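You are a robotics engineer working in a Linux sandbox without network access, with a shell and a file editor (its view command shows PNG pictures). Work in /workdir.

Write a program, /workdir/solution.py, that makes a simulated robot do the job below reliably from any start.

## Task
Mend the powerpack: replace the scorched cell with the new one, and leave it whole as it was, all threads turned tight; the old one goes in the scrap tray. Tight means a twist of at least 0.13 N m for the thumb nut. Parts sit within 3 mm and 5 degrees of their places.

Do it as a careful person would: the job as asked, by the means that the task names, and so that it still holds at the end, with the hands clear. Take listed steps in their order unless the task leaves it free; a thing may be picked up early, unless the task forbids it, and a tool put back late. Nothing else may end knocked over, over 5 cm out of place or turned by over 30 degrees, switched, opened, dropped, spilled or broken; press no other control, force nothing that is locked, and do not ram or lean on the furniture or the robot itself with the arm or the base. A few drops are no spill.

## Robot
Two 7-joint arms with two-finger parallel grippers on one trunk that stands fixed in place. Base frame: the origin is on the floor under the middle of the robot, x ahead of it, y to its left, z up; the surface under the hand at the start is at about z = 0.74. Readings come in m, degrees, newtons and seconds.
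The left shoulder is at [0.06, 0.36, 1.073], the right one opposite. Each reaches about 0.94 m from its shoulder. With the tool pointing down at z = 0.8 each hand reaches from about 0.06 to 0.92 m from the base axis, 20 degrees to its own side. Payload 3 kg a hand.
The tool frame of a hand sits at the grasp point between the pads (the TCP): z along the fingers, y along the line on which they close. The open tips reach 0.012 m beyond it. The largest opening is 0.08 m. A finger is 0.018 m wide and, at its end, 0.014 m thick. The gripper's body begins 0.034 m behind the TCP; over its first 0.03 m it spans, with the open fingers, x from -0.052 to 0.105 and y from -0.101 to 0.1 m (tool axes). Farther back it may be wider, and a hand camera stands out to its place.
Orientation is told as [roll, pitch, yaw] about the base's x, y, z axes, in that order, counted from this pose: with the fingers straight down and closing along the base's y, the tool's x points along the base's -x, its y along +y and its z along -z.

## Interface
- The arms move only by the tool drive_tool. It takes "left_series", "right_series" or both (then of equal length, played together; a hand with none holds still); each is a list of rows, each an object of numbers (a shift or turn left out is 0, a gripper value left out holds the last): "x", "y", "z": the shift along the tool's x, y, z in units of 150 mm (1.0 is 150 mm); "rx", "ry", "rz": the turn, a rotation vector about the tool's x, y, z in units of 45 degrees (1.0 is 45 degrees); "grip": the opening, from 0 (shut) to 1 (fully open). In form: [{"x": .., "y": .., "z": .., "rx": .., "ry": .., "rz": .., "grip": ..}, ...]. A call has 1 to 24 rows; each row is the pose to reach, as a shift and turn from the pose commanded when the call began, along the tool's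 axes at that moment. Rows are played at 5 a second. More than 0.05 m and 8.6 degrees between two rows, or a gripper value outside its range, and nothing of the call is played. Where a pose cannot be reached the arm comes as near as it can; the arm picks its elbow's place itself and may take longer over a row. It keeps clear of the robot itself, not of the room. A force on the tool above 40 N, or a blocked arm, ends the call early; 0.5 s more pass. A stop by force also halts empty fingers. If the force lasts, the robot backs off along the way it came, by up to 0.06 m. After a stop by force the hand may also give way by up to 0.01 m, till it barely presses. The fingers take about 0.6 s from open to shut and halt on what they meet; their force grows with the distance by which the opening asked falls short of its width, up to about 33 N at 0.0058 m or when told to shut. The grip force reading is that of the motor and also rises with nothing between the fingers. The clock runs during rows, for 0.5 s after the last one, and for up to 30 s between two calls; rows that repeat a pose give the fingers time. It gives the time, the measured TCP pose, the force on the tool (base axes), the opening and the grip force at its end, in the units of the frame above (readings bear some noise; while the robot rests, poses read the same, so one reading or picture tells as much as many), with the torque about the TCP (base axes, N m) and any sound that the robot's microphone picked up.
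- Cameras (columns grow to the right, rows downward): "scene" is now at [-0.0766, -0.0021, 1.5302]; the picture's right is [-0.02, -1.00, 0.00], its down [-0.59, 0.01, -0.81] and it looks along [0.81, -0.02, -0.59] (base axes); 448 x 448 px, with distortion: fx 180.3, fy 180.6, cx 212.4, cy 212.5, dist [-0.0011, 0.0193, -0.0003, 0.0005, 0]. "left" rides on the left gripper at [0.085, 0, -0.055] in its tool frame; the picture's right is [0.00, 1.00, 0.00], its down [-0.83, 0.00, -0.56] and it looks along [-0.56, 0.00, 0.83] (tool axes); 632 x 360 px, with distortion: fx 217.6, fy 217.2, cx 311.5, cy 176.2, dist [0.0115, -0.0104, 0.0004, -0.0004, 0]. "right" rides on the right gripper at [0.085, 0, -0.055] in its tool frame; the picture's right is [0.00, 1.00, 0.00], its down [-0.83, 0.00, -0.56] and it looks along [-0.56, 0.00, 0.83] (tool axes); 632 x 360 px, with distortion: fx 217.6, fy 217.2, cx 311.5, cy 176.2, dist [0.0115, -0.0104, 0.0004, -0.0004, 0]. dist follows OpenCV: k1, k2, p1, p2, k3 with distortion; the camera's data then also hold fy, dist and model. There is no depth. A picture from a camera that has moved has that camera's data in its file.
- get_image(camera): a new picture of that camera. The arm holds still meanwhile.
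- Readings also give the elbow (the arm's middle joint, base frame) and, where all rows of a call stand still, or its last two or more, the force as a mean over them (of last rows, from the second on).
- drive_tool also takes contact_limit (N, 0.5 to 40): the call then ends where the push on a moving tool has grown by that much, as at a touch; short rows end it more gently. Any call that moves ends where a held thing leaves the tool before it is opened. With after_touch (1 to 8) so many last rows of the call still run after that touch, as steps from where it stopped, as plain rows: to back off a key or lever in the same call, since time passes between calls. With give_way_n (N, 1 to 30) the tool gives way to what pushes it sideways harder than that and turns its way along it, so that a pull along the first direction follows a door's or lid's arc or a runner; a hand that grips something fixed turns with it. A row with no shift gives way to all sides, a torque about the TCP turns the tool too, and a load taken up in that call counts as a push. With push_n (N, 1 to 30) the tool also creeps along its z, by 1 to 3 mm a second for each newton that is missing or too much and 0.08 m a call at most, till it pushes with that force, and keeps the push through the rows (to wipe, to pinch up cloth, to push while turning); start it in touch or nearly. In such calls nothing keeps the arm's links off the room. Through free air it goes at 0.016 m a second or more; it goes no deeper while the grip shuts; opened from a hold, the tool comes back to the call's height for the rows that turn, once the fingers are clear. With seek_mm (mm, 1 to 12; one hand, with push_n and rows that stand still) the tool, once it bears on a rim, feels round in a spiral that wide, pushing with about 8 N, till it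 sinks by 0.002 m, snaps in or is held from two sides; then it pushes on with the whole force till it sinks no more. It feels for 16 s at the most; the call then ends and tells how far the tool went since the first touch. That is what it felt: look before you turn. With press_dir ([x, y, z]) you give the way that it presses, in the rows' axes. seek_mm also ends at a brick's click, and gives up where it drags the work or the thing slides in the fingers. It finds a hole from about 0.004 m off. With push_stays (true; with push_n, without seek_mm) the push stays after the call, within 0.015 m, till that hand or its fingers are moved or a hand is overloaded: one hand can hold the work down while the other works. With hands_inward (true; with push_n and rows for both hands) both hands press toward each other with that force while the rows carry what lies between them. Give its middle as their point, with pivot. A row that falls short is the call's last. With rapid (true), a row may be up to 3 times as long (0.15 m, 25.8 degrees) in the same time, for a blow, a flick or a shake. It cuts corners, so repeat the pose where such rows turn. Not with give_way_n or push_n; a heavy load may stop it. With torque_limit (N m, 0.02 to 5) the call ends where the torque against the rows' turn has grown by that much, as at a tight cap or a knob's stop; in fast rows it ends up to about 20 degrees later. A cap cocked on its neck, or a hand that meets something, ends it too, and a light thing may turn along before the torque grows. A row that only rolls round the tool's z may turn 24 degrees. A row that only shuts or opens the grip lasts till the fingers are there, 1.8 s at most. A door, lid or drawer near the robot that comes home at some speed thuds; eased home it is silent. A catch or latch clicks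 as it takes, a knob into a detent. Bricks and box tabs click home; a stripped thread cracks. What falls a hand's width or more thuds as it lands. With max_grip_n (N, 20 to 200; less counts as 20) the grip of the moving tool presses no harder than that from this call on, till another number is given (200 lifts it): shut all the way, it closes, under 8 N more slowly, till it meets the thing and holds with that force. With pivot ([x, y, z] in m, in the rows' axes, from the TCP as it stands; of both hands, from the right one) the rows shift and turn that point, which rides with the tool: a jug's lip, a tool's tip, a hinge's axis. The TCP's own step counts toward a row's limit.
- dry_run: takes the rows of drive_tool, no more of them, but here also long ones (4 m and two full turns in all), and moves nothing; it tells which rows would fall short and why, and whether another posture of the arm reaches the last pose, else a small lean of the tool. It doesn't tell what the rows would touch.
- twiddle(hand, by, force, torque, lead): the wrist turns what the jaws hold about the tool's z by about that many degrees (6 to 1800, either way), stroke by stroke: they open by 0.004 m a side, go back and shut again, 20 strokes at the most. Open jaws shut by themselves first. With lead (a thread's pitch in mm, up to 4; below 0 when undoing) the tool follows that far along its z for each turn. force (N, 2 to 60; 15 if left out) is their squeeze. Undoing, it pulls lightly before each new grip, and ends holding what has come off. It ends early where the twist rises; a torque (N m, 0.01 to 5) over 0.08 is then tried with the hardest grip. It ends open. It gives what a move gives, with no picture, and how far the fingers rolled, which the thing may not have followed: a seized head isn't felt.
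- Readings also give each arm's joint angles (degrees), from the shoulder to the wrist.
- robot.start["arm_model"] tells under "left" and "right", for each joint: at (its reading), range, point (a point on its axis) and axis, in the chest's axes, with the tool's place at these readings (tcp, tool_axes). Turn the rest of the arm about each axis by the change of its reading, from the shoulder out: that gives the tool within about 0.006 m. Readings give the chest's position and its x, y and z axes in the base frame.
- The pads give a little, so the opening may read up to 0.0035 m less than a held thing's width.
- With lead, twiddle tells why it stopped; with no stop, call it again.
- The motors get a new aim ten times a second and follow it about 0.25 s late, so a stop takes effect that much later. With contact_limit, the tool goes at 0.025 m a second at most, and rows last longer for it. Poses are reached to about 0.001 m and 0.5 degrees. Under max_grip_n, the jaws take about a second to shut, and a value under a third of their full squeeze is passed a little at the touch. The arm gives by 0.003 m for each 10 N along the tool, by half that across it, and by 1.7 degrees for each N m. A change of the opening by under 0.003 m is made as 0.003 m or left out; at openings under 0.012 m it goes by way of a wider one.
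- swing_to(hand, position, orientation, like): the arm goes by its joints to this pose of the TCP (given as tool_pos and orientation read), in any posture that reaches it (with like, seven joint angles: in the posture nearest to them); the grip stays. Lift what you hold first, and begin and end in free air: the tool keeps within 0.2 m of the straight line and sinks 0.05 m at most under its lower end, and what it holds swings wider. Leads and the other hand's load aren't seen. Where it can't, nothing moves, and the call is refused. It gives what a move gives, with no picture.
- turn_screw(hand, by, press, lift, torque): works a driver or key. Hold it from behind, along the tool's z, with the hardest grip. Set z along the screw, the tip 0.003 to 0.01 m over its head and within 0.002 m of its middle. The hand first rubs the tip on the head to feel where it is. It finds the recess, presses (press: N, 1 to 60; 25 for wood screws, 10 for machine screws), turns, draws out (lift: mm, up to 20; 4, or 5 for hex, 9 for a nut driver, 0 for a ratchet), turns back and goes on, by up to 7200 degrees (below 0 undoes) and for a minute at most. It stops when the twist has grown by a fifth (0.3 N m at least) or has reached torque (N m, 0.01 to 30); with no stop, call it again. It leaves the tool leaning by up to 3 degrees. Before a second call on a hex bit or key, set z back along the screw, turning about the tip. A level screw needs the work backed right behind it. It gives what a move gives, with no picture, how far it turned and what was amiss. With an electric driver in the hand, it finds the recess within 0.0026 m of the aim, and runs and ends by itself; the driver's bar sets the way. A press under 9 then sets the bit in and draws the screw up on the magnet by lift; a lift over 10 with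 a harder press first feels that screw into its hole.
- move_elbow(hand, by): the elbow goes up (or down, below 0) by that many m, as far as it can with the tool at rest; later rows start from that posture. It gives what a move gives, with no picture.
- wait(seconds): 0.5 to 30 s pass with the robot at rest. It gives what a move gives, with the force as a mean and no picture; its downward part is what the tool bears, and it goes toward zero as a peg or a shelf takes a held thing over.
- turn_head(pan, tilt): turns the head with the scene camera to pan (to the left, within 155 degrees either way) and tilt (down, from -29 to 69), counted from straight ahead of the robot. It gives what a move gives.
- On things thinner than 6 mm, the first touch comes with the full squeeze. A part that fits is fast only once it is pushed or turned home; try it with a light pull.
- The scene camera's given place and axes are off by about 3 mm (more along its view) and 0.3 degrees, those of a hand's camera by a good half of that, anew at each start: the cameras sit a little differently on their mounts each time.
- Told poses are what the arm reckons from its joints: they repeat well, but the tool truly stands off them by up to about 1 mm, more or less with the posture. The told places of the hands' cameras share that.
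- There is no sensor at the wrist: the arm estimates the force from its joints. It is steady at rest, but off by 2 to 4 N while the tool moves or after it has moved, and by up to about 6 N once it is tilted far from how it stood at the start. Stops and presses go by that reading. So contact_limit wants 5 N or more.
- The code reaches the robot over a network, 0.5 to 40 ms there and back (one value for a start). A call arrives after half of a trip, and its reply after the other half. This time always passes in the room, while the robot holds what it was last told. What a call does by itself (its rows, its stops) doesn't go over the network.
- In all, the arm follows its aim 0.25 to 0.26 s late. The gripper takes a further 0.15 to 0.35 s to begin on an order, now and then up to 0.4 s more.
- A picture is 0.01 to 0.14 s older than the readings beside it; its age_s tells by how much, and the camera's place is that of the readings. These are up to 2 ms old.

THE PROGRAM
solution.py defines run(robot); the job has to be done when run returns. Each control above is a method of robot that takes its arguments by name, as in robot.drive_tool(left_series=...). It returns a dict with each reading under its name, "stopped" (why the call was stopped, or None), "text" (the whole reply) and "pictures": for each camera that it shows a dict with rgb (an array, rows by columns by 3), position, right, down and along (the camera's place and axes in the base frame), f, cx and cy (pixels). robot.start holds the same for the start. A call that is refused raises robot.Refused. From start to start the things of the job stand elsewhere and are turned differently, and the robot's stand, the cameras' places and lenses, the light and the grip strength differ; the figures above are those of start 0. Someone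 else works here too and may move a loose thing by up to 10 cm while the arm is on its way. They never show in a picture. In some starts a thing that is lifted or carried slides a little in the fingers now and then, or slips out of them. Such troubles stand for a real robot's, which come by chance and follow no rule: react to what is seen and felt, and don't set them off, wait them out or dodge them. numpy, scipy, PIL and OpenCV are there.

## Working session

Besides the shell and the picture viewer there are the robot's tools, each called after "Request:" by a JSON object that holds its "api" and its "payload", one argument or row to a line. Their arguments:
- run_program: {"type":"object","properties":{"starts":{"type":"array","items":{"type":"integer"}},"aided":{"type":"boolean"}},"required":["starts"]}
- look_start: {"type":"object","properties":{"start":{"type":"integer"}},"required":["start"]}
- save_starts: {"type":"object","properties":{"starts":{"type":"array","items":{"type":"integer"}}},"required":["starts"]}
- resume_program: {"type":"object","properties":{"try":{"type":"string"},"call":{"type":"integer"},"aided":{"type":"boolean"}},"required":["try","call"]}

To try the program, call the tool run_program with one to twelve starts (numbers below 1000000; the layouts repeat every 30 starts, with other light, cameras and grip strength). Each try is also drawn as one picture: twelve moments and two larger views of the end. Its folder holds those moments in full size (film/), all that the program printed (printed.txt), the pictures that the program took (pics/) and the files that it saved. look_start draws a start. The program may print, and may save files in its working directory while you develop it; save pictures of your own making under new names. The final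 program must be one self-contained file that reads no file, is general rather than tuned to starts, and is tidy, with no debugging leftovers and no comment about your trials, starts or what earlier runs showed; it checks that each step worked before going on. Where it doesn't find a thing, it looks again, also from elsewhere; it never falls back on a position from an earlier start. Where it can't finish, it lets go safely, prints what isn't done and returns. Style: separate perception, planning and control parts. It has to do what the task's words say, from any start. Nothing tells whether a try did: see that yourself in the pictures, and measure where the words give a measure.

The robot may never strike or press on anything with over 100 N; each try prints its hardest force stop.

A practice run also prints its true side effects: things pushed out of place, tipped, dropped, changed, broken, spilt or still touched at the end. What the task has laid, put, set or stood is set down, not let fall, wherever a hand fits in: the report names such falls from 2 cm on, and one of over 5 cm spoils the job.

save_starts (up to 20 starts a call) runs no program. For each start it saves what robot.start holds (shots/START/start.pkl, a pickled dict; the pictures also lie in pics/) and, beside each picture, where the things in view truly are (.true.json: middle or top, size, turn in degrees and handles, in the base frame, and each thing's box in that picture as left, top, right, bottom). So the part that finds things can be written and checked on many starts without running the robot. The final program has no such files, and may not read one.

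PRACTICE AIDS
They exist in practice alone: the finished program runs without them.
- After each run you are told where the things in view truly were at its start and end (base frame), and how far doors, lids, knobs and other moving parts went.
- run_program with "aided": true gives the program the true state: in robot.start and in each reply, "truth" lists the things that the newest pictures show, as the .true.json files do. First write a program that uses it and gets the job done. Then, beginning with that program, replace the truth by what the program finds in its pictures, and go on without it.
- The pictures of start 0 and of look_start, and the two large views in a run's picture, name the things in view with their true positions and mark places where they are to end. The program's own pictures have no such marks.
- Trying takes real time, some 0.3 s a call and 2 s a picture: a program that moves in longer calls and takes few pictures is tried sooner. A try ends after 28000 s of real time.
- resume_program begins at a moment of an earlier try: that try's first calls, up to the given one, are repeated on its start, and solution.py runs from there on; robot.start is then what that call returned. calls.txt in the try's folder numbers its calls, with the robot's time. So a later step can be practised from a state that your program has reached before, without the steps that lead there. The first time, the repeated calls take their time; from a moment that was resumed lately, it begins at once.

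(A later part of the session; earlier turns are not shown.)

```bash
cd /workdir && cat src/20_percept.py
```

```text
# ====================================================================== perception


def ramp(values, low, high):
    return np.clip((values - low) / (high - low), 0.0, 1.0)


class View:
    """One picture of a hand camera, taken with the hand at `frame`. `mount` is the shift and the turn,
    in its own axes, by which the camera is off its told place on the hand."""

    EYE = np.array([-0.085, 0.0, 0.055])
    AXES = np.array([[0.0, 1.0, 0.0], [0.82687, 0.0, 0.56239], [0.56239, 0.0, -0.82687]])

    def __init__(self, picture, frame, mount, gap):
        self.frame, self.mount = frame.copy(), mount.copy()
        self.focal = np.array([picture["f"], picture.get("fy", picture["f"])])
        self.centre = np.array([picture["cx"], picture["cy"]]) - 0.5
        self.lens = picture.get("dist", [0.0] * 5)
        rgb = np.asarray(picture["rgb"], np.float32)
        self.clear = self._beside_fingers(rgb.shape[:2], gap)
        self._read_colours(rgb)

    def _beside_fingers(self, size, gap):
        clear = np.ones(size, np.uint8)
        inner = gap / 2 * self.focal[0] / 0.118 - 5
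        for side in (-1, 1):
            corners = np.array([(inner, 52), (inner + 58, 52), (inner + 175, 190), (inner + 20, 190), (inner, 125)])
            cv2.fillPoly(clear, [np.int32(self.centre + corners * (side, 1))], 0)
        clear[:2], clear[-14:], clear[:, :2], clear[:, -2:] = 0, 0, 0, 0
        return clear.astype(np.float32)

    def _read_colours(self, rgb):
        """Traits (for edges) and shares from 0 to 1 (for areas), with the wood as the colour standard."""
        smooth = cv2.GaussianBlur(rgb, (0, 0), 0.7)
        r, g, b = np.log(smooth + 8).transpose(2, 0, 1)
        wood = (r - g > 0.05) & (r - g < 0.4) & (g - b > 0.2) & (g - b < 0.8) & (g > np.log(70)) & (self.clear > 0)
        if wood.mean() > 0.03:
            smooth *= np.array([190.0, 156.0, 103.0], np.float32) / np.median(smooth[wood], axis=0)
        red, green, blue = smooth.transpose(2, 0, 1)
        r, g, b = np.log(smooth + 8).transpose(2, 0, 1)
        self.traits = {"dark": -red, "pale": 1.5 * blue - 0.6 * red, "green": 1.6 * (green - 0.8 * red - 0.2 * blue),
                       "red": 1.5 * (red - 1.25 * green), "grey": -150 * np.ptp([r, g, b], axis=0)}
        brightest = smooth.max(axis=2)
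        self.shares = {
            "dark": ramp(brightest, 115, 85) * ramp(r - g, 0.45, 0.3) * ramp(g - r, 0.3, 0.15),
            "pale": ramp(blue, 65, 95) * ramp(r - b, 0.38, 0.22) * ramp(np.abs(r - g), 0.25, 0.15),
            "green": ramp(g - r, -0.04, 0.1) * ramp(g - b, 0.1, 0.22),
            "red": ramp(r - g, 0.5, 0.75) * ramp(g - b, 0.45, 0.3),
            "orange": ramp(r - g, 0.44, 0.56) * ramp(g - b, 0.24, 0.34),
            "brown": ramp(brightest, 115, 90) * ramp(r - g, 0.15, 0.28) * ramp(g - b, 0.1, 0.25),
            "wood": ramp(r - g, 0.04, 0.1) * ramp(r - g, 0.42, 0.34) * ramp(g - b, 0.16, 0.24) * ramp(g - b, 0.85, 0.75)
            * ramp(green, 50, 65),
        }
        self.shares["ground"] = np.maximum(self.shares["wood"], self.shares["red"])
        self.shares["table"] = self.shares["wood"] * ramp(green, 90, 100)

    def in_hand(self):
        """The same view, in the frame of the hand."""
        twin = copy.copy(self)
        twin.frame = at()
        return twin

    def without(self, points):
        """The same view, less what lies within the outline of these points."""
        twin = copy.copy(self)
        twin.clear = self.clear * ~self.silhouette(points, 4)
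        return twin

    def placed(self, change=0.0):
        """The camera's place and its axes (as rows), with a change of its mount."""
        mount = self.mount + change
        return to_base(self.frame, self.EYE + mount[:3] @ self.AXES), turned(*mount[3:]) @ self.AXES @ turned(*self.frame[3:]).T

    def project(self, points, change=0.0):
        eye, axes = self.placed(change)
        local = (points - eye) @ axes.T
        depth = np.maximum(local[..., 2], 1e-4)
        x, y = np.clip(local[..., 0] / depth, -1.7, 1.7), np.clip(local[..., 1] / depth, -1.1, 1.1)
        k1, k2, p1, p2, k3 = self.lens
        r2 = x * x + y * y
        radial = 1 + r2 * (k1 + r2 * (k2 + r2 * k3))
        bent = np.stack([x * radial + 2 * p1 * x * y + p2 * (r2 + 2 * x * x),
                         y * radial + p1 * (r2 + 2 * y * y) + 2 * p2 * x * y], axis=-1)
        return bent * self.focal + self.centre

    @staticmethod
    def sample(image, pixels):
        if pixels.size == 0:
            return np.zeros(pixels.shape[:-1], np.float32)
        grid = pixels.astype(np.float32).reshape(pixels.shape[0], -1, 2)
        return cv2.remap(image, grid, None, cv2.INTER_LINEAR, borderValue=0).reshape(pixels.shape[:-1])

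    def share(self, colour, points):
        """How much of a colour (or "no" colour) shows at each set of points; nan where most are out of view."""
        u, v = np.moveaxis(np.rint(self.project(points)).astype(int), -1, 0)
        pixels = np.clip(v, 0, self.clear.shape[0] - 1), np.clip(u, 0, self.clear.shape[1] - 1)
        seen = self.clear[pixels]
        share = (self.shares[colour.split()[-1]][pixels] * seen).sum(axis=-1) / np.maximum(seen.sum(axis=-1), 1)
        return np.where(seen.mean(axis=-1) > 0.45, 1 - share if colour.startswith("no ") else share, np.nan)

    def silhouette(self, points, grown=0):
        """The pixels within the outline of these points, grown by so many."""
        mask = np.zeros(self.clear.shape, np.uint8)
        cv2.fillConvexPoly(mask, cv2.convexHull(np.int32(np.rint(self.project(points) * 8))), 1, shift=3)
        return cv2.dilate(mask, cv2.getStructuringElement(cv2.MORPH_ELLIPSE, (2 * grown + 1,) * 2)) > 0

    def halo(self, points):
        """How much bare ground shows just outside the outline of these points."""
        around = self.silhouette(points, 5) & ~self.silhouette(points, 2) & (self.clear > 0)
        return float(self.shares["ground"][around].mean()) if around.any() else 0.0


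class Edges:
    """The outline of a shape in one view, and where the picture shows it within `reach` pixels."""

    FAINT, STRONG = 3.0, 12.0

    def __init__(self, view, shape, pose, change, reach):
        self.view = view
        eye = view.placed(change)[0]
        own_eye = to_own(pose, eye)
        found = []
        for solid in (solid for solid in shape if solid.trait):
            points, along, outward = solid.outline(own_eye)
            seen = np.ones(len(points), bool)
            for other in (other for other in shape if other is not solid and other.high > other.low):
                seen &= ~other.hides(own_eye, points, 0.0008 if solid.high <= other.low + 1e-6 or other.trait is None else -0.0003)
            pixels, ahead, beside = (view.project(to_base(pose, points + 1e-4 * way), change) for way in (0, along, outward))
            normal = unit((ahead - pixels)[:, ::-1] * (1, -1))
            normal *= np.sign((normal * (beside - pixels)).sum(axis=1))[:, None]
            seen &= view.sample(view.clear, pixels) > 0.99
            length = np.linalg.norm(ahead - pixels, axis=1) * Solid.SPACING / 1e-4
            offset, strength = self._search(view.traits[solid.trait], pixels[seen], normal[seen], reach)
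            found.append((points[seen], pixels[seen], normal[seen], offset, strength, np.clip(length[seen] / 2, 0.1, 1.0)))
        self.points, self.pixels, self.normal, self.offset, self.strength, self.size = map(np.concatenate, zip(*found))

    def _search(self, trait, pixels, normal, reach):
        steps = np.arange(-reach - 1.5, reach + 1.6, 0.5)
        line = pixels[:, None] + steps[:, None] * normal[:, None]
        aside = normal[:, None, ::-1] * (1, -1)
        inside = self.view.sample(self.view.clear, line) > 0.99
        profile = sum(self.view.sample(trait, line + shift * aside) for shift in (-1, 0, 1)) / 3
        fall = (profile[:, :-4] - profile[:, 4:]) / 2 * (inside[:, :-4] & inside[:, 4:])
        steps = steps[2:-2]
        peak = (fall[:, 1:-1] >= fall[:, :-2]) & (fall[:, 1:-1] > fall[:, 2:])
        merit = np.sqrt(np.maximum(fall[:, 1:-1], 0)) * peak * (1 - 0.5 * (steps[1:-1] / reach) ** 2)
        best, rows = merit.argmax(axis=1) + 1, np.arange(len(pixels))
        before, top, after = (fall[rows, best + shift] for shift in (-1, 0, 1))
        offset = steps[best] + 0.25 * (before - after) / np.minimum(before - 2 * top + after, -1e-6)
        return np.clip(offset, -reach, reach), ramp(top, self.FAINT, self.STRONG) * (merit[rows, best - 1] > 0)

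    def misfit(self, pose, change):
        moved = self.view.project(to_base(pose, self.points), change) - self.pixels
        return (moved * self.normal).sum(axis=1) - self.offset


class Fit:
    """The pose at which a shape's outline lies on the edges of the views.

    `free` tells how far each part of the pose may be from the guess, `mount_free` the same for the
    camera's mount. `support` is the share of the outline that the pictures bear out."""

    FLAT = (0.02, 0.02, 0, 0, 0, 20)
    ROUND = (0.02, 0.02, 0, 0, 0, 0)
    NUDGE = np.array([1e-4] * 3 + [0.02] * 3 + [1e-4] * 3 + [0.02] * 3)

    def __init__(self, views, shape, guess, free=FLAT, mount_free=(0,) * 6, reaches=(9, 6, 4, 3, 2)):
        start = np.concatenate([guess, np.zeros(6)])
        spread = np.concatenate([free, mount_free]).astype(float)
        state, used = start.copy(), np.flatnonzero(spread)
        for reach in (*reaches, None):
            edges = [Edges(view, shape, state[:6], state[6:], reach or 2) for view in views]
            strength, size = (np.concatenate([getattr(e, name) for e in edges]) for name in ("strength", "size"))

            def misfit(values):
                return np.concatenate([e.misfit(values[:6], values[6:]) for e in edges])

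            error = misfit(state)
            if reach is None or not len(error) or not len(used):
                continue
            slopes = np.stack([(misfit(state + self.NUDGE * np.eye(12)[k]) - error) / self.NUDGE[k] for k in used], axis=1)
            slopes, off, step = slopes * spread[used], (state - start)[used] / spread[used], np.zeros(len(used))
            for width in reach * np.array([2.0, 1.2, 0.8, 0.6, 0.6]):
                weight = strength * size * np.clip(1 - ((error + slopes @ step) / width) ** 2, 0, 1) ** 2
                weighted = slopes.T * weight
                step = -np.linalg.solve(weighted @ slopes + np.eye(len(used)), weighted @ error + off)
            state[used] += step * spread[used]
        self.pose, self.mount_change, self.edges = state[:6], state[6:], edges
        self.seen = float(size.sum())
        self.support = float((size * np.sqrt(strength) * (np.abs(error) < 1.2)).sum() / max(self.seen, 8.0))


def marked_poses(view, thing, places, count=4):
    """The best few poses over these places of the table at which the view shows the thing's marks."""
    marks, best = thing.marks, []
    colour, least, points = marks[0]
    anchor = np.array([0.0, 0.0, points[:, 2].mean()])
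    for height, pitch in thing.rests:
        level = height + (turned(0.0, pitch, 0.0) @ anchor)[2]
        anchors = np.column_stack([places, np.full(len(places), level)])
        anchors = anchors[view.share(colour, anchors[:, None] + points[::3] * 0.3 - anchor * 0.3) >= least / 2]
        period, found, kept = 360 if pitch else thing.period, [], []
        for yaw in np.arange(0, period, 7.5) if period else [0.0]:
            axes = turned(0.0, pitch, yaw)
            origins, score = anchors - axes @ anchor, np.zeros(len(anchors))
            for mark_colour, mark_least, mark_points in marks:
                share = view.share(mark_colour, origins[:, None] + mark_points @ axes.T)
                origins, score = origins[share >= mark_least], (score + share)[share >= mark_least]
            found += [(score[k], at(*origins[k], 0.0, pitch, yaw)) for k in np.argsort(-score)[:60]]
        for _, pose in sorted(found, key=lambda entry: -entry[0]):
            if len(kept) < count and all(apart(pose, other) > 0.009 for other in kept):
                kept.append(pose)
        best += kept
    return best


def recognise(view, thing, guess, reaches=(9, 6, 4, 3, 2)):
    """How surely the view shows the thing near the guessed pose (0: not at all), and its pose there."""
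    fit = Fit([view], thing.shape, guess, Fit.FLAT if thing.period or guess[4] else Fit.ROUND, reaches=reaches)
    short = any(view.share(colour, to_base(fit.pose, points)) < least for colour, least, points in thing.marks)
    halo = view.halo(to_base(fit.pose, thing.hull))
    return (0.0 if short or fit.seen < 8 or halo < 0.3 else fit.support * np.sqrt(halo)), fit.pose


def detect(view, thing, places):
    """The surest sight of the thing over these places, as `recognise` gives it."""
    sights = [recognise(view, state, guess, (6, 4, 3, 2)) for state in thing.states() for guess in marked_poses(view, state, places)]
    return max(sights, key=lambda sight: sight[0] * (0.85 if sight[1][4] else 1.0), default=(0.0, None))


def read_pack(view, pack):
    """The pack as the view shows it at its pose, with what is on it."""
    seen = max(pack.states(), key=lambda state: recognise(view, state, pack.pose, (3, 2))[0])
    if seen.lid:
        rises = {end: read_nut(view, pack.pose, end) for end in ENDS}
        seen.nuts = {end: rise for end, rise in rises.items() if rise is not None}
    elif not seen.frame:
        seen.cells = read_sockets(view, pack.pose)
    seen.pose = Fit([view], seen.shape, pack.pose, reaches=(3, 2)).pose
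    return seen


def read_nut(view, pack_pose, end):
    """How high the nut at this end stands above its seat; None if there is none."""
    seat = compose(pack_pose, at(end * STUD_X, 0.0, NUT_SEAT))
    fit = Fit([view], nut_shape(trait="pale"), seat + at(z=0.003), (0.0004, 0.0004, 0.01, 0, 0, 0), reaches=(6, 4, 3, 2))
    there = fit.support > 0.4 and view.share("pale", to_base(fit.pose, ring(0.0068, NUT_HEIGHT))) > 0.5
    return fit.pose[2] - seat[2] if there else None


def read_sockets(view, pack_pose):
    """For each socket that holds a cell, whether that is scorched."""
    cells = {}
    for socket, x in enumerate(SOCKET_X):
        core = to_base(pack_pose, lattice([x - 0.003, x, x + 0.003], [0.0], np.linspace(0.026, 0.04, 6)))
        top = to_base(pack_pose, ring(0.006, SOCKET_FLOOR + CELL_TOP, x))
        if view.share("green", core) > 0.3 and view.share("pale", top) > 0.4:
            cells[socket] = False
        elif view.share("brown", core) > 0.35:
            cells[socket] = True
    return cells


def frame_shows(view, pack_pose):
    """Whether a low view from the side shows the frame under the lid."""
    side = np.sign(to_own(pack_pose, view.placed()[0])[1]) * Frame.width / 2
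    bands = [lattice(np.linspace(-0.06, 0.06, 25), [side], [FRAME_SEAT + z]) for z in (0.0, 0.0015, 0.003, 0.0045)]
    return np.nanmax(view.share("orange", to_base(pack_pose, np.array(bands)))) > 0.3


def lettered_way(view, lid_pose):
    """The lid's pose, turned so that the lettering is on the side of its +x."""
    ways = [lid_pose, compose(lid_pose, at(yaw=180))]
    return max(ways, key=lambda pose: view.sample(view.traits["pale"], view.project(to_base(pose, Lid.LETTERING))).mean())


def read_hold(view, thing, hold):
    """The pose of a held thing in the frame of the hand: the former one, unless it has clearly slid."""
    firm = (0.0003, 0.0005, 0.0002, 0, 0, 0)
    free = (0.004, 0.0005, 0.003, 0.5, 5, 2) if thing.period else (0.0003, 0.0005, 0.004, 0, 0, 0)
    stayed = Fit([view.in_hand()], thing.shape, hold, firm, reaches=(2,))
    slid = Fit([view.in_hand()], thing.shape, hold, free, reaches=(16, 11, 7, 4, 3, 2))
    moved = np.abs(to_base(slid.pose, thing.hull) - to_base(hold, thing.hull)).max()
    return slid.pose if moved > 0.0015 and slid.support > max(stayed.support + 0.15, 0.45) else hold
```

```bash
cd /workdir && cat src/30_plan.py src/40_control.py
```

```text
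# ======================================================================== planning

SHOULDERS = {"right": (0.06, -0.36), "left": (0.06, 0.36)}
WRISTS = {"right": 90.0, "left": -90.0}
REACH, WRIST_RANGE = 0.77, 135.0
RESTS = {"right": at(0.35, -0.50, 1.10), "left": at(0.35, 0.58, 1.10)}
VIEWPOINTS = ([at(x, y, 1.06) for x, y in ((0.40, -0.10), (0.40, 0.20), (0.56, 0.20), (0.56, -0.10))]
              + [at(x, y, 1.06, yaw=180) for x, y in ((0.58, -0.10), (0.58, 0.15), (0.42, 0.20), (0.42, -0.10))]
              + [at(0.55, 0.20, 1.06, yaw=90), at(0.68, 0.0, 1.06, yaw=90), at(0.50, -0.30, 1.06)])
CLEAR_HEIGHT = TABLE + 0.125
FINGER_ROOM = 0.017
LEAN = 20.0


def reaches(side, place):
    return apart(place, SHOULDERS[side]) <= REACH


def turns_to(side, yaw):
    """Whether the wrist can take this yaw."""
    return abs(nearest_turn(yaw - WRISTS[side], 0, 360)) <= WRIST_RANGE


def can_take(side, pose):
    """Whether the arm can take this pose close over the table. A flat hand has to point toward the arm's shoulder."""
    wrist = to_base(pose, [0.0, 0.0, 0.2])
    inward = apart(pose, SHOULDERS[side]) - apart(wrist, SHOULDERS[side])
    return reaches(side, pose) and reaches(side, wrist) and turns_to(side, pose[5]) and (pose[4] < 2.5 * LEAN or inward < -0.06)


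def yaws_near(side, wanted):
    """Yaws that the wrist can take, the nearest to the wanted one first."""
    return sorted(WRISTS[side] + np.arange(-WRIST_RANGE, WRIST_RANGE + 1, 15.0), key=lambda yaw: abs(yaw - wanted))


def hand_points(opening):
    """Points on the lower side of the hand, in its own frame; those of its body with a margin."""
    parts = [lattice([-0.009, 0.009], [side * (opening / 2 + out) for side in ENDS for out in (0.0, thickness)], [z])
             for z, thickness in ((-0.012, 0.014), (0.008, 0.02), (0.028, 0.028))]
    parts.append(lattice([-0.03, -0.01, 0.01, 0.03], np.linspace(-0.101, 0.101, 21), [0.028]))
    parts.append(lattice(np.linspace(-0.105, 0.052, 17), [-0.02, 0.0, 0.02], [0.03, 0.07]))
    return np.concatenate(parts + [ring(0.05, 0.11), ring(0.065, 0.2)])


def hand_over(thing, pose, yaw):
    """The hand's pose at which it holds the upright thing."""
    return at(pose[0], pose[1], pose[2] + thing.hold_at, yaw=yaw)


def leaning(pose, pitch):
    """The hand's pose, leaning so that the ends of the pads stay where they are and clear of the table."""
    tilted = at(*pose[:3], pitch=pitch, yaw=pose[5])
    return tilted + at(*0.005 * turned(*tilted[3:])[:2, 2], 0.002 * bool(pitch))


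def grips(thing, side, seat):
    """The poses at which a hand can pick the thing up, the best first: straight over it, or,
    if it has fallen over, leaning so that it can be stood up."""
    pose, best = thing.pose, []
    if pose[4]:
        low = at(z=Thing.hold_at - thing.width / 2)
        best = [leaning(at(*to_base(pose, [0.0, 0.0, thing.waist]), yaw=pose[5]) + low, -LEAN)]
        spots = [at(*to_base(pose, [0.0, 0.0, thing.hull[:, 2].max() / 2])) + low]
        yaws = pose[5] + np.array([0, 180, 90, 270, 25, -25, 155, 205])
    else:
        spots = [at(*to_base(pose, [x, 0.0, thing.hold_at])) for x in ((0.0, 0.03, -0.03, 0.055, -0.055) if thing.period else (0.0,))]
        yaws = pose[5] - seat[5] + np.array([0, 180, 20, -20, 160, 200]) if thing.period else yaws_near(side, WRISTS[side])
    others = [leaning(spot + at(yaw=yaw), pitch) for pitch in (0, LEAN, -LEAN, 2 * LEAN) for spot in spots for yaw in yaws]
    return [grip for grip in best + others if can_take(side, grip)]


def attitudes(thing, hand, turn):
    """The ways to set the held thing down, the best first, as poses over the origin."""
    if thing.period:
        return [at(z=TABLE, yaw=hand.aim[5] + hand.hold[5] + yaw) for yaw in (0, -90, 90)[turn:]]
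    yaws = (90, 45, 0, -45, 135, -90)
    if np.allclose(hand.hold[[3, 5]], 0, atol=5) and hand.hold[4] > -95 + LEAN:
        return [at(z=TABLE, yaw=yaw) for yaw in yaws]
    return [at(z=TABLE + thing.width / 2, pitch=-90, yaw=yaw) for yaw in (0, 45, 90)]


def span(thing, hold):
    """The size of a thing between the fingers at this hold."""
    return np.ptp(to_base(hold, thing.hull)[:, 1])


class Table:
    """A map of the table: where it was seen bare, and how high it is built up elsewhere."""

    STEP = 0.004
    XS, YS = np.arange(0.16, 0.96, STEP), np.arange(-0.6, 0.7, STEP)
    POINTS = lattice(XS, YS, [TABLE])
    MARGIN = 0.028

    def __init__(self, things):
        self.things = things
        self.bare = np.zeros((len(self.XS), len(self.YS)), bool)

    def note(self, view):
        self.bare |= (view.share("table", self.POINTS[:, None]) > 0.7).reshape(self.bare.shape)

    def still_free(self, view, thing, pose):
        """Whether the view shows the table bare where the thing is to lie; what is not, is noted."""
        room = ndimage.distance_transform_edt(~self._footprint(to_base(pose, thing.hull))) * self.STEP < 0.012
        taken = room & (view.share("wood", self.POINTS[:, None]) < 0.3).reshape(self.bare.shape)
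        if taken.sum() < 6:
            return True
        self.bare &= ~taken
        return False

    def _cells(self, points):
        cells = np.rint((points[:, :2] - self.POINTS[0, :2]) / self.STEP)
        return np.clip(cells, 0, np.array(self.bare.shape) - 1).astype(np.int32)

    def _footprint(self, points):
        return cv2.fillConvexPoly(np.zeros(self.bare.shape, np.uint8), cv2.convexHull(self._cells(points)[:, ::-1].copy()), 1) > 0

    def _known(self, without=()):
        heights = np.zeros(self.bare.shape)
        for thing in (thing for thing in self.things if thing.pose is not None and thing not in without):
            for hull in (to_base(thing.pose, solid.hull) for solid in thing.shape):
                heights = np.maximum(heights, self._footprint(hull) * max(hull[:, 2].max() - TABLE, thing.headroom))
        return ndimage.maximum_filter(heights, 3)

    def heights(self, without=()):
        """How high things stand. What is neither bare nor known counts as the higher the broader it is."""
        strange = ~self.bare & ~ndimage.binary_dilation(self._known() > 0, iterations=2)
        strange[:np.argmax(self.bare.sum(axis=1) > 50)] = False
        guessed = np.minimum(0.015 + 1.4 * self.STEP * ndimage.distance_transform_edt(strange), 0.28) * strange
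        return np.maximum(self._known(without), guessed)

    def _depth(self, heights, points):
        return max(0.0, float((heights[tuple(self._cells(points).T)] + TABLE - points[:, 2]).max()))

    def overlap(self, heights, hand_pose, opening):
        """How deep the hand would reach into what stands on the table."""
        return self._depth(heights, to_base(hand_pose, hand_points(opening)))

    def freest(self, hand_poses, opening, without=()):
        """The first of these poses among those that leave the hand the most room."""
        heights = self.heights(without)
        return min(hand_poses, key=lambda pose: round(self.overlap(heights, pose, opening), 3))

    def grip(self, thing, sides, seat):
        """The side and the pose of the hand that gets at the thing best; None if no hand does."""
        heights = self.heights((thing,))
        for room, allowed in ((2 * FINGER_ROOM, 0.002), (FINGER_ROOM, 0.002), (FINGER_ROOM, 0.009)):
            for side in sides:
                for pose in grips(thing, side, seat):
                    opening = min(span(thing, relative(pose, thing.pose)) + room, Hand.FULL_OPENING)
                    if self.overlap(heights, pose, opening) < allowed:
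                        return side, pose
        return None, None

    def vantage(self, thing, side, wanted):
        """The pose nearest to the wanted one at which the hand is free and its camera has the thing in sight."""
        heights, top = self.heights((thing,)), to_base(thing.pose, thing.hull)

        def hindrance(pose):
            rays = top + np.linspace(0.1, 1.0, 19)[:, None, None] * (to_base(pose, View.EYE) - top)
            return round(self.overlap(heights, pose - at(z=0.01), Hand.FULL_OPENING), 3), round(self._depth(heights, rays.reshape(-1, 3)), 2)

        yaws = [wanted[5]] + yaws_near(side, nearest_turn(wanted[5], WRISTS[side], 360))
        return min((at(*wanted[:2], wanted[2] + up, yaw=yaw) for up in (0.0, 0.04, 0.08) for yaw in yaws if turns_to(side, yaw)), key=hindrance)

    def places(self, view, thing, near=None, radius=0.16):
        """The places at which to look for the thing: not where the view shows another one."""
        points = self.POINTS if near is None else self.POINTS[apart(self.POINTS, near) < radius]
        for other in self.things:
            if type(other) is type(thing) and other is not thing and other.pose is not None or (
                    isinstance(other, Pack) and isinstance(thing, (Cell, Nut)) and other.pose is not None):
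                view = view.without(to_base(other.pose, other.hull))
        return points[~np.isnan(view.share("wood", points[:, None] + (0, 0, 0.015))), :2]

    def parking(self, thing, near, attitudes, side, placing):
        """A free place for the thing that this arm and the right one reach; `placing` gives the hand's pose for it."""
        heights = self.heights((thing,))
        room = self.STEP * ndimage.distance_transform_edt(self.bare & (heights == 0))
        points = self.POINTS[(room.ravel() > self.MARGIN + thing.width / 2) & (self.POINTS[:, 0] > 0.33)][::3]
        points = points[reaches("right", points) & reaches(side, points)]
        outline = np.concatenate([thing.hull, border(*np.ptp(thing.hull[:, :2], axis=0), 0.0)]) if thing.period else thing.hull
        for point in points[np.argsort(apart(points, near))]:
            for pose in (attitude + at(*point[:2]) for attitude in attitudes):
                if room[tuple(self._cells(to_base(pose, outline)).T)].min() > self.MARGIN and can_take(side, placing(pose)):
                    hand_poses = [placing(pose)] + grips(thing.moved_to(pose), "right", at())[:bool(pose[4])]
                    if all(self.overlap(heights, hand_pose, thing.width + 2 * FINGER_ROOM) < 0.002 for hand_pose in hand_poses):
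                        return pose
        return None


# ========================================================================= control


class Mishap(Exception):
    """A step went wrong in a way that another try may mend."""


class Hand:
    """One arm. `pose` is where it reads to be and `aim` where it is reckoned to be commanded.
    `held` is the thing in its fingers and `hold` that thing's pose in the frame of the hand."""

    TO_TOOL = np.array([-1.0, 1.0, -1.0])
    FULL_OPENING, ROWS, SHIFT_UNIT, TURN_UNIT = 0.08, 22, 0.15, 45.0
    TOUCH = 6.0

    def __init__(self, robot, side):
        self.robot, self.side = robot, side
        self.mount, self.held, self.hold = np.zeros(6), None, None
        self._read(robot.start)
        self.aim = self.pose.copy()

    def _read(self, reply):
        self.pose = at(*reply[self.side + "_tool_pos"], *reply[self.side + "_orientation"])
        self.gap, self.rolled = reply[self.side + "_finger_gap"], reply.get("fingers rolled", 0.0)
        way = self.pose[:2] - SHOULDERS[self.side]
        wound = np.degrees(np.arctan2(way[1], way[0])) - np.sign(WRISTS[self.side]) * reply[self.side + "_joint angles"][6]
        self.pose[5] = nearest_turn(self.pose[5], wound, 360)

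    def _call(self, control, end=None, **arguments):
        """Runs a control of the robot that should lead to the pose `end`; gives the reason if it stopped."""
        try:
            reply = control(**arguments)
        except self.robot.Refused as refusal:
            raise Mishap(f"the robot refused a move ({refusal})") from refusal
        self._read(reply)
        self.aim = self.pose.copy() if reply["stopped"] or end is None else end.copy()
        return reply["stopped"]

    def _drive(self, poses, opening=None, **options):
        grip = {} if opening is None else {"grip": float(min(opening / self.FULL_OPENING, 1.0))}
        rows = {self.side + "_series": [dict(self._row(pose), **grip) for pose in poses]}
        return self._call(self.robot.drive_tool, poses[-1], **rows, **options)

    def _row(self, pose):
        shift = to_own(self.aim, pose[:3]) * self.TO_TOOL / self.SHIFT_UNIT
        turn = Rotation.from_matrix(turned(*self.aim[3:]).T @ turned(*pose[3:])).as_rotvec(degrees=True)
        return dict(zip(("x", "y", "z", "rx", "ry", "rz"), map(float, (*shift, *(turn * self.TO_TOOL / self.TURN_UNIT)))))

    def _line(self, end, step, opening=None, **options):
        way = end - self.aim
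        count = int(np.ceil(max(np.linalg.norm(way[:3]) / step, np.linalg.norm(way[3:]) / 7.5, 1e-6)))
        poses = [self.aim + way * k / count for k in range(1, count + 1)] + [end]
        for first in range(0, len(poses), self.ROWS):
            stopped = self._drive(poses[first:first + self.ROWS], opening, **options)
            if stopped:
                self.check_fingers()
                return stopped
        return None

    def move(self, pose, opening=None, step=None):
        """Goes straight through free air."""
        stopped = self._line(pose, step or (0.025 if self.held else 0.04), opening)
        if stopped or np.linalg.norm(self.pose[:3] - pose[:3]) > 0.006:
            self.aim = self.pose.copy()
            raise Mishap(f"the {self.side} hand did not get to its place ({stopped or 'out of reach'})")
        self.aim += 0.3 * (self.pose - self.aim)

    def move_level(self, height, step=None):
        """Goes straight up or down to this height."""
        self.move(at(*self.aim[:2], height, *self.aim[3:]), step=step)

    def lowest(self, pose):
        """How far the hand and what it holds reach below the TCP."""
        points = hand_points(self.gap)
        if self.held:
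            points = np.concatenate([points, to_base(self.hold, self.held.hull)])
        return pose[2] - to_base(pose, points)[:, 2].min()

    def rise(self, height=0.0):
        height = max(height, CLEAR_HEIGHT + self.lowest(self.aim))
        if self.aim[2] < height - 0.002:
            self.move_level(height)

    def travel(self, pose, opening=None):
        """Goes up, across and down; a short way it goes straight."""
        pose = at(*pose[:5], nearest_turn(pose[5], WRISTS[self.side], 360))
        if apart(pose, self.aim) > 0.012 or np.abs(pose[3:] - self.aim[3:]).max() > 8:
            height = max(pose[2], CLEAR_HEIGHT + self.lowest(pose))
            self.rise(height)
            self.move(at(*pose[:2], max(height, self.aim[2]), *pose[3:]), opening)
            if pose[2] > self.aim[2] - 0.001:
                return
        self.move(pose, opening)

    def settle(self, pose):
        """Goes to the pose and makes up for what the arm falls short by."""
        for _ in range(3):
            self.travel(pose)
            if np.linalg.norm(self.pose[:3] - pose[:3]) < 0.0004:
                break
            self.aim[:3] = self.pose[:3]

    def lower(self, height, step=0.002):
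        """Goes straight down to the height or till it touches; gives the height of a touch, else None."""
        for _ in range(4):
            before = self.pose[2]
            if not self._line(at(*self.aim[:2], height, *self.aim[3:]), step, contact_limit=self.TOUCH):
                return None
            if before - self.pose[2] < 0.0015:
                break
        return self.pose[2]

    def set_opening(self, opening):
        self._drive([self.aim], opening)

    def holds(self):
        return abs(self.gap - span(self.held, self.hold)) < 0.0045

    def check_fingers(self):
        """Gives up the held thing as lost if the fingers have shut past it."""
        if self.held and not self.holds():
            thing = self.held
            thing.pose, thing.lost = at(*self.pose[:2], TABLE, yaw=self.pose[5] + self.hold[5]), True
            self.release()
            raise Mishap(f"the {thing.name} has left the fingers")

    def take(self, thing, pose):
        """Shuts the fingers on the thing, which is at this pose and lines up with them."""
        self.set_opening(0.0)
        if thing.period or pose[4]:
            pose = at(*pose[:5], nearest_turn(self.pose[5], pose[5], 90))
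        else:
            pose = at(*pose[:5], self.pose[5])
        self.held, self.hold = thing, relative(at(*self.pose[:3], 0.0, *self.pose[4:]), pose)
        self.hold[1] -= to_base(self.hold, thing.hull)[:, 1].mean()
        if not self.holds():
            self.release()
            raise Mishap(f"the fingers did not get the {thing.name}")
        thing.pose = None

    def release(self):
        self.set_opening(span(self.held, self.hold) + FINGER_ROOM)
        self.held = self.hold = None

    def placing(self, pose):
        """The hand's pose that puts the held thing at this pose."""
        return compose(pose, relative(self.hold, at()))

    def twiddle(self, angle, torque):
        """Turns the nut between the fingers by the angle at most (below 0: undoes it); gives why it stopped."""
        lead = float(np.sign(angle)) * THREAD_PITCH * 1000
        return self._call(self.robot.twiddle, hand=self.side, by=angle, force=30, torque=torque, lead=lead) or ""

    def look(self):
        picture = self.robot.get_image(camera=self.side)["pictures"][self.side]
        return View(picture, self.pose, self.mount, self.gap)
```

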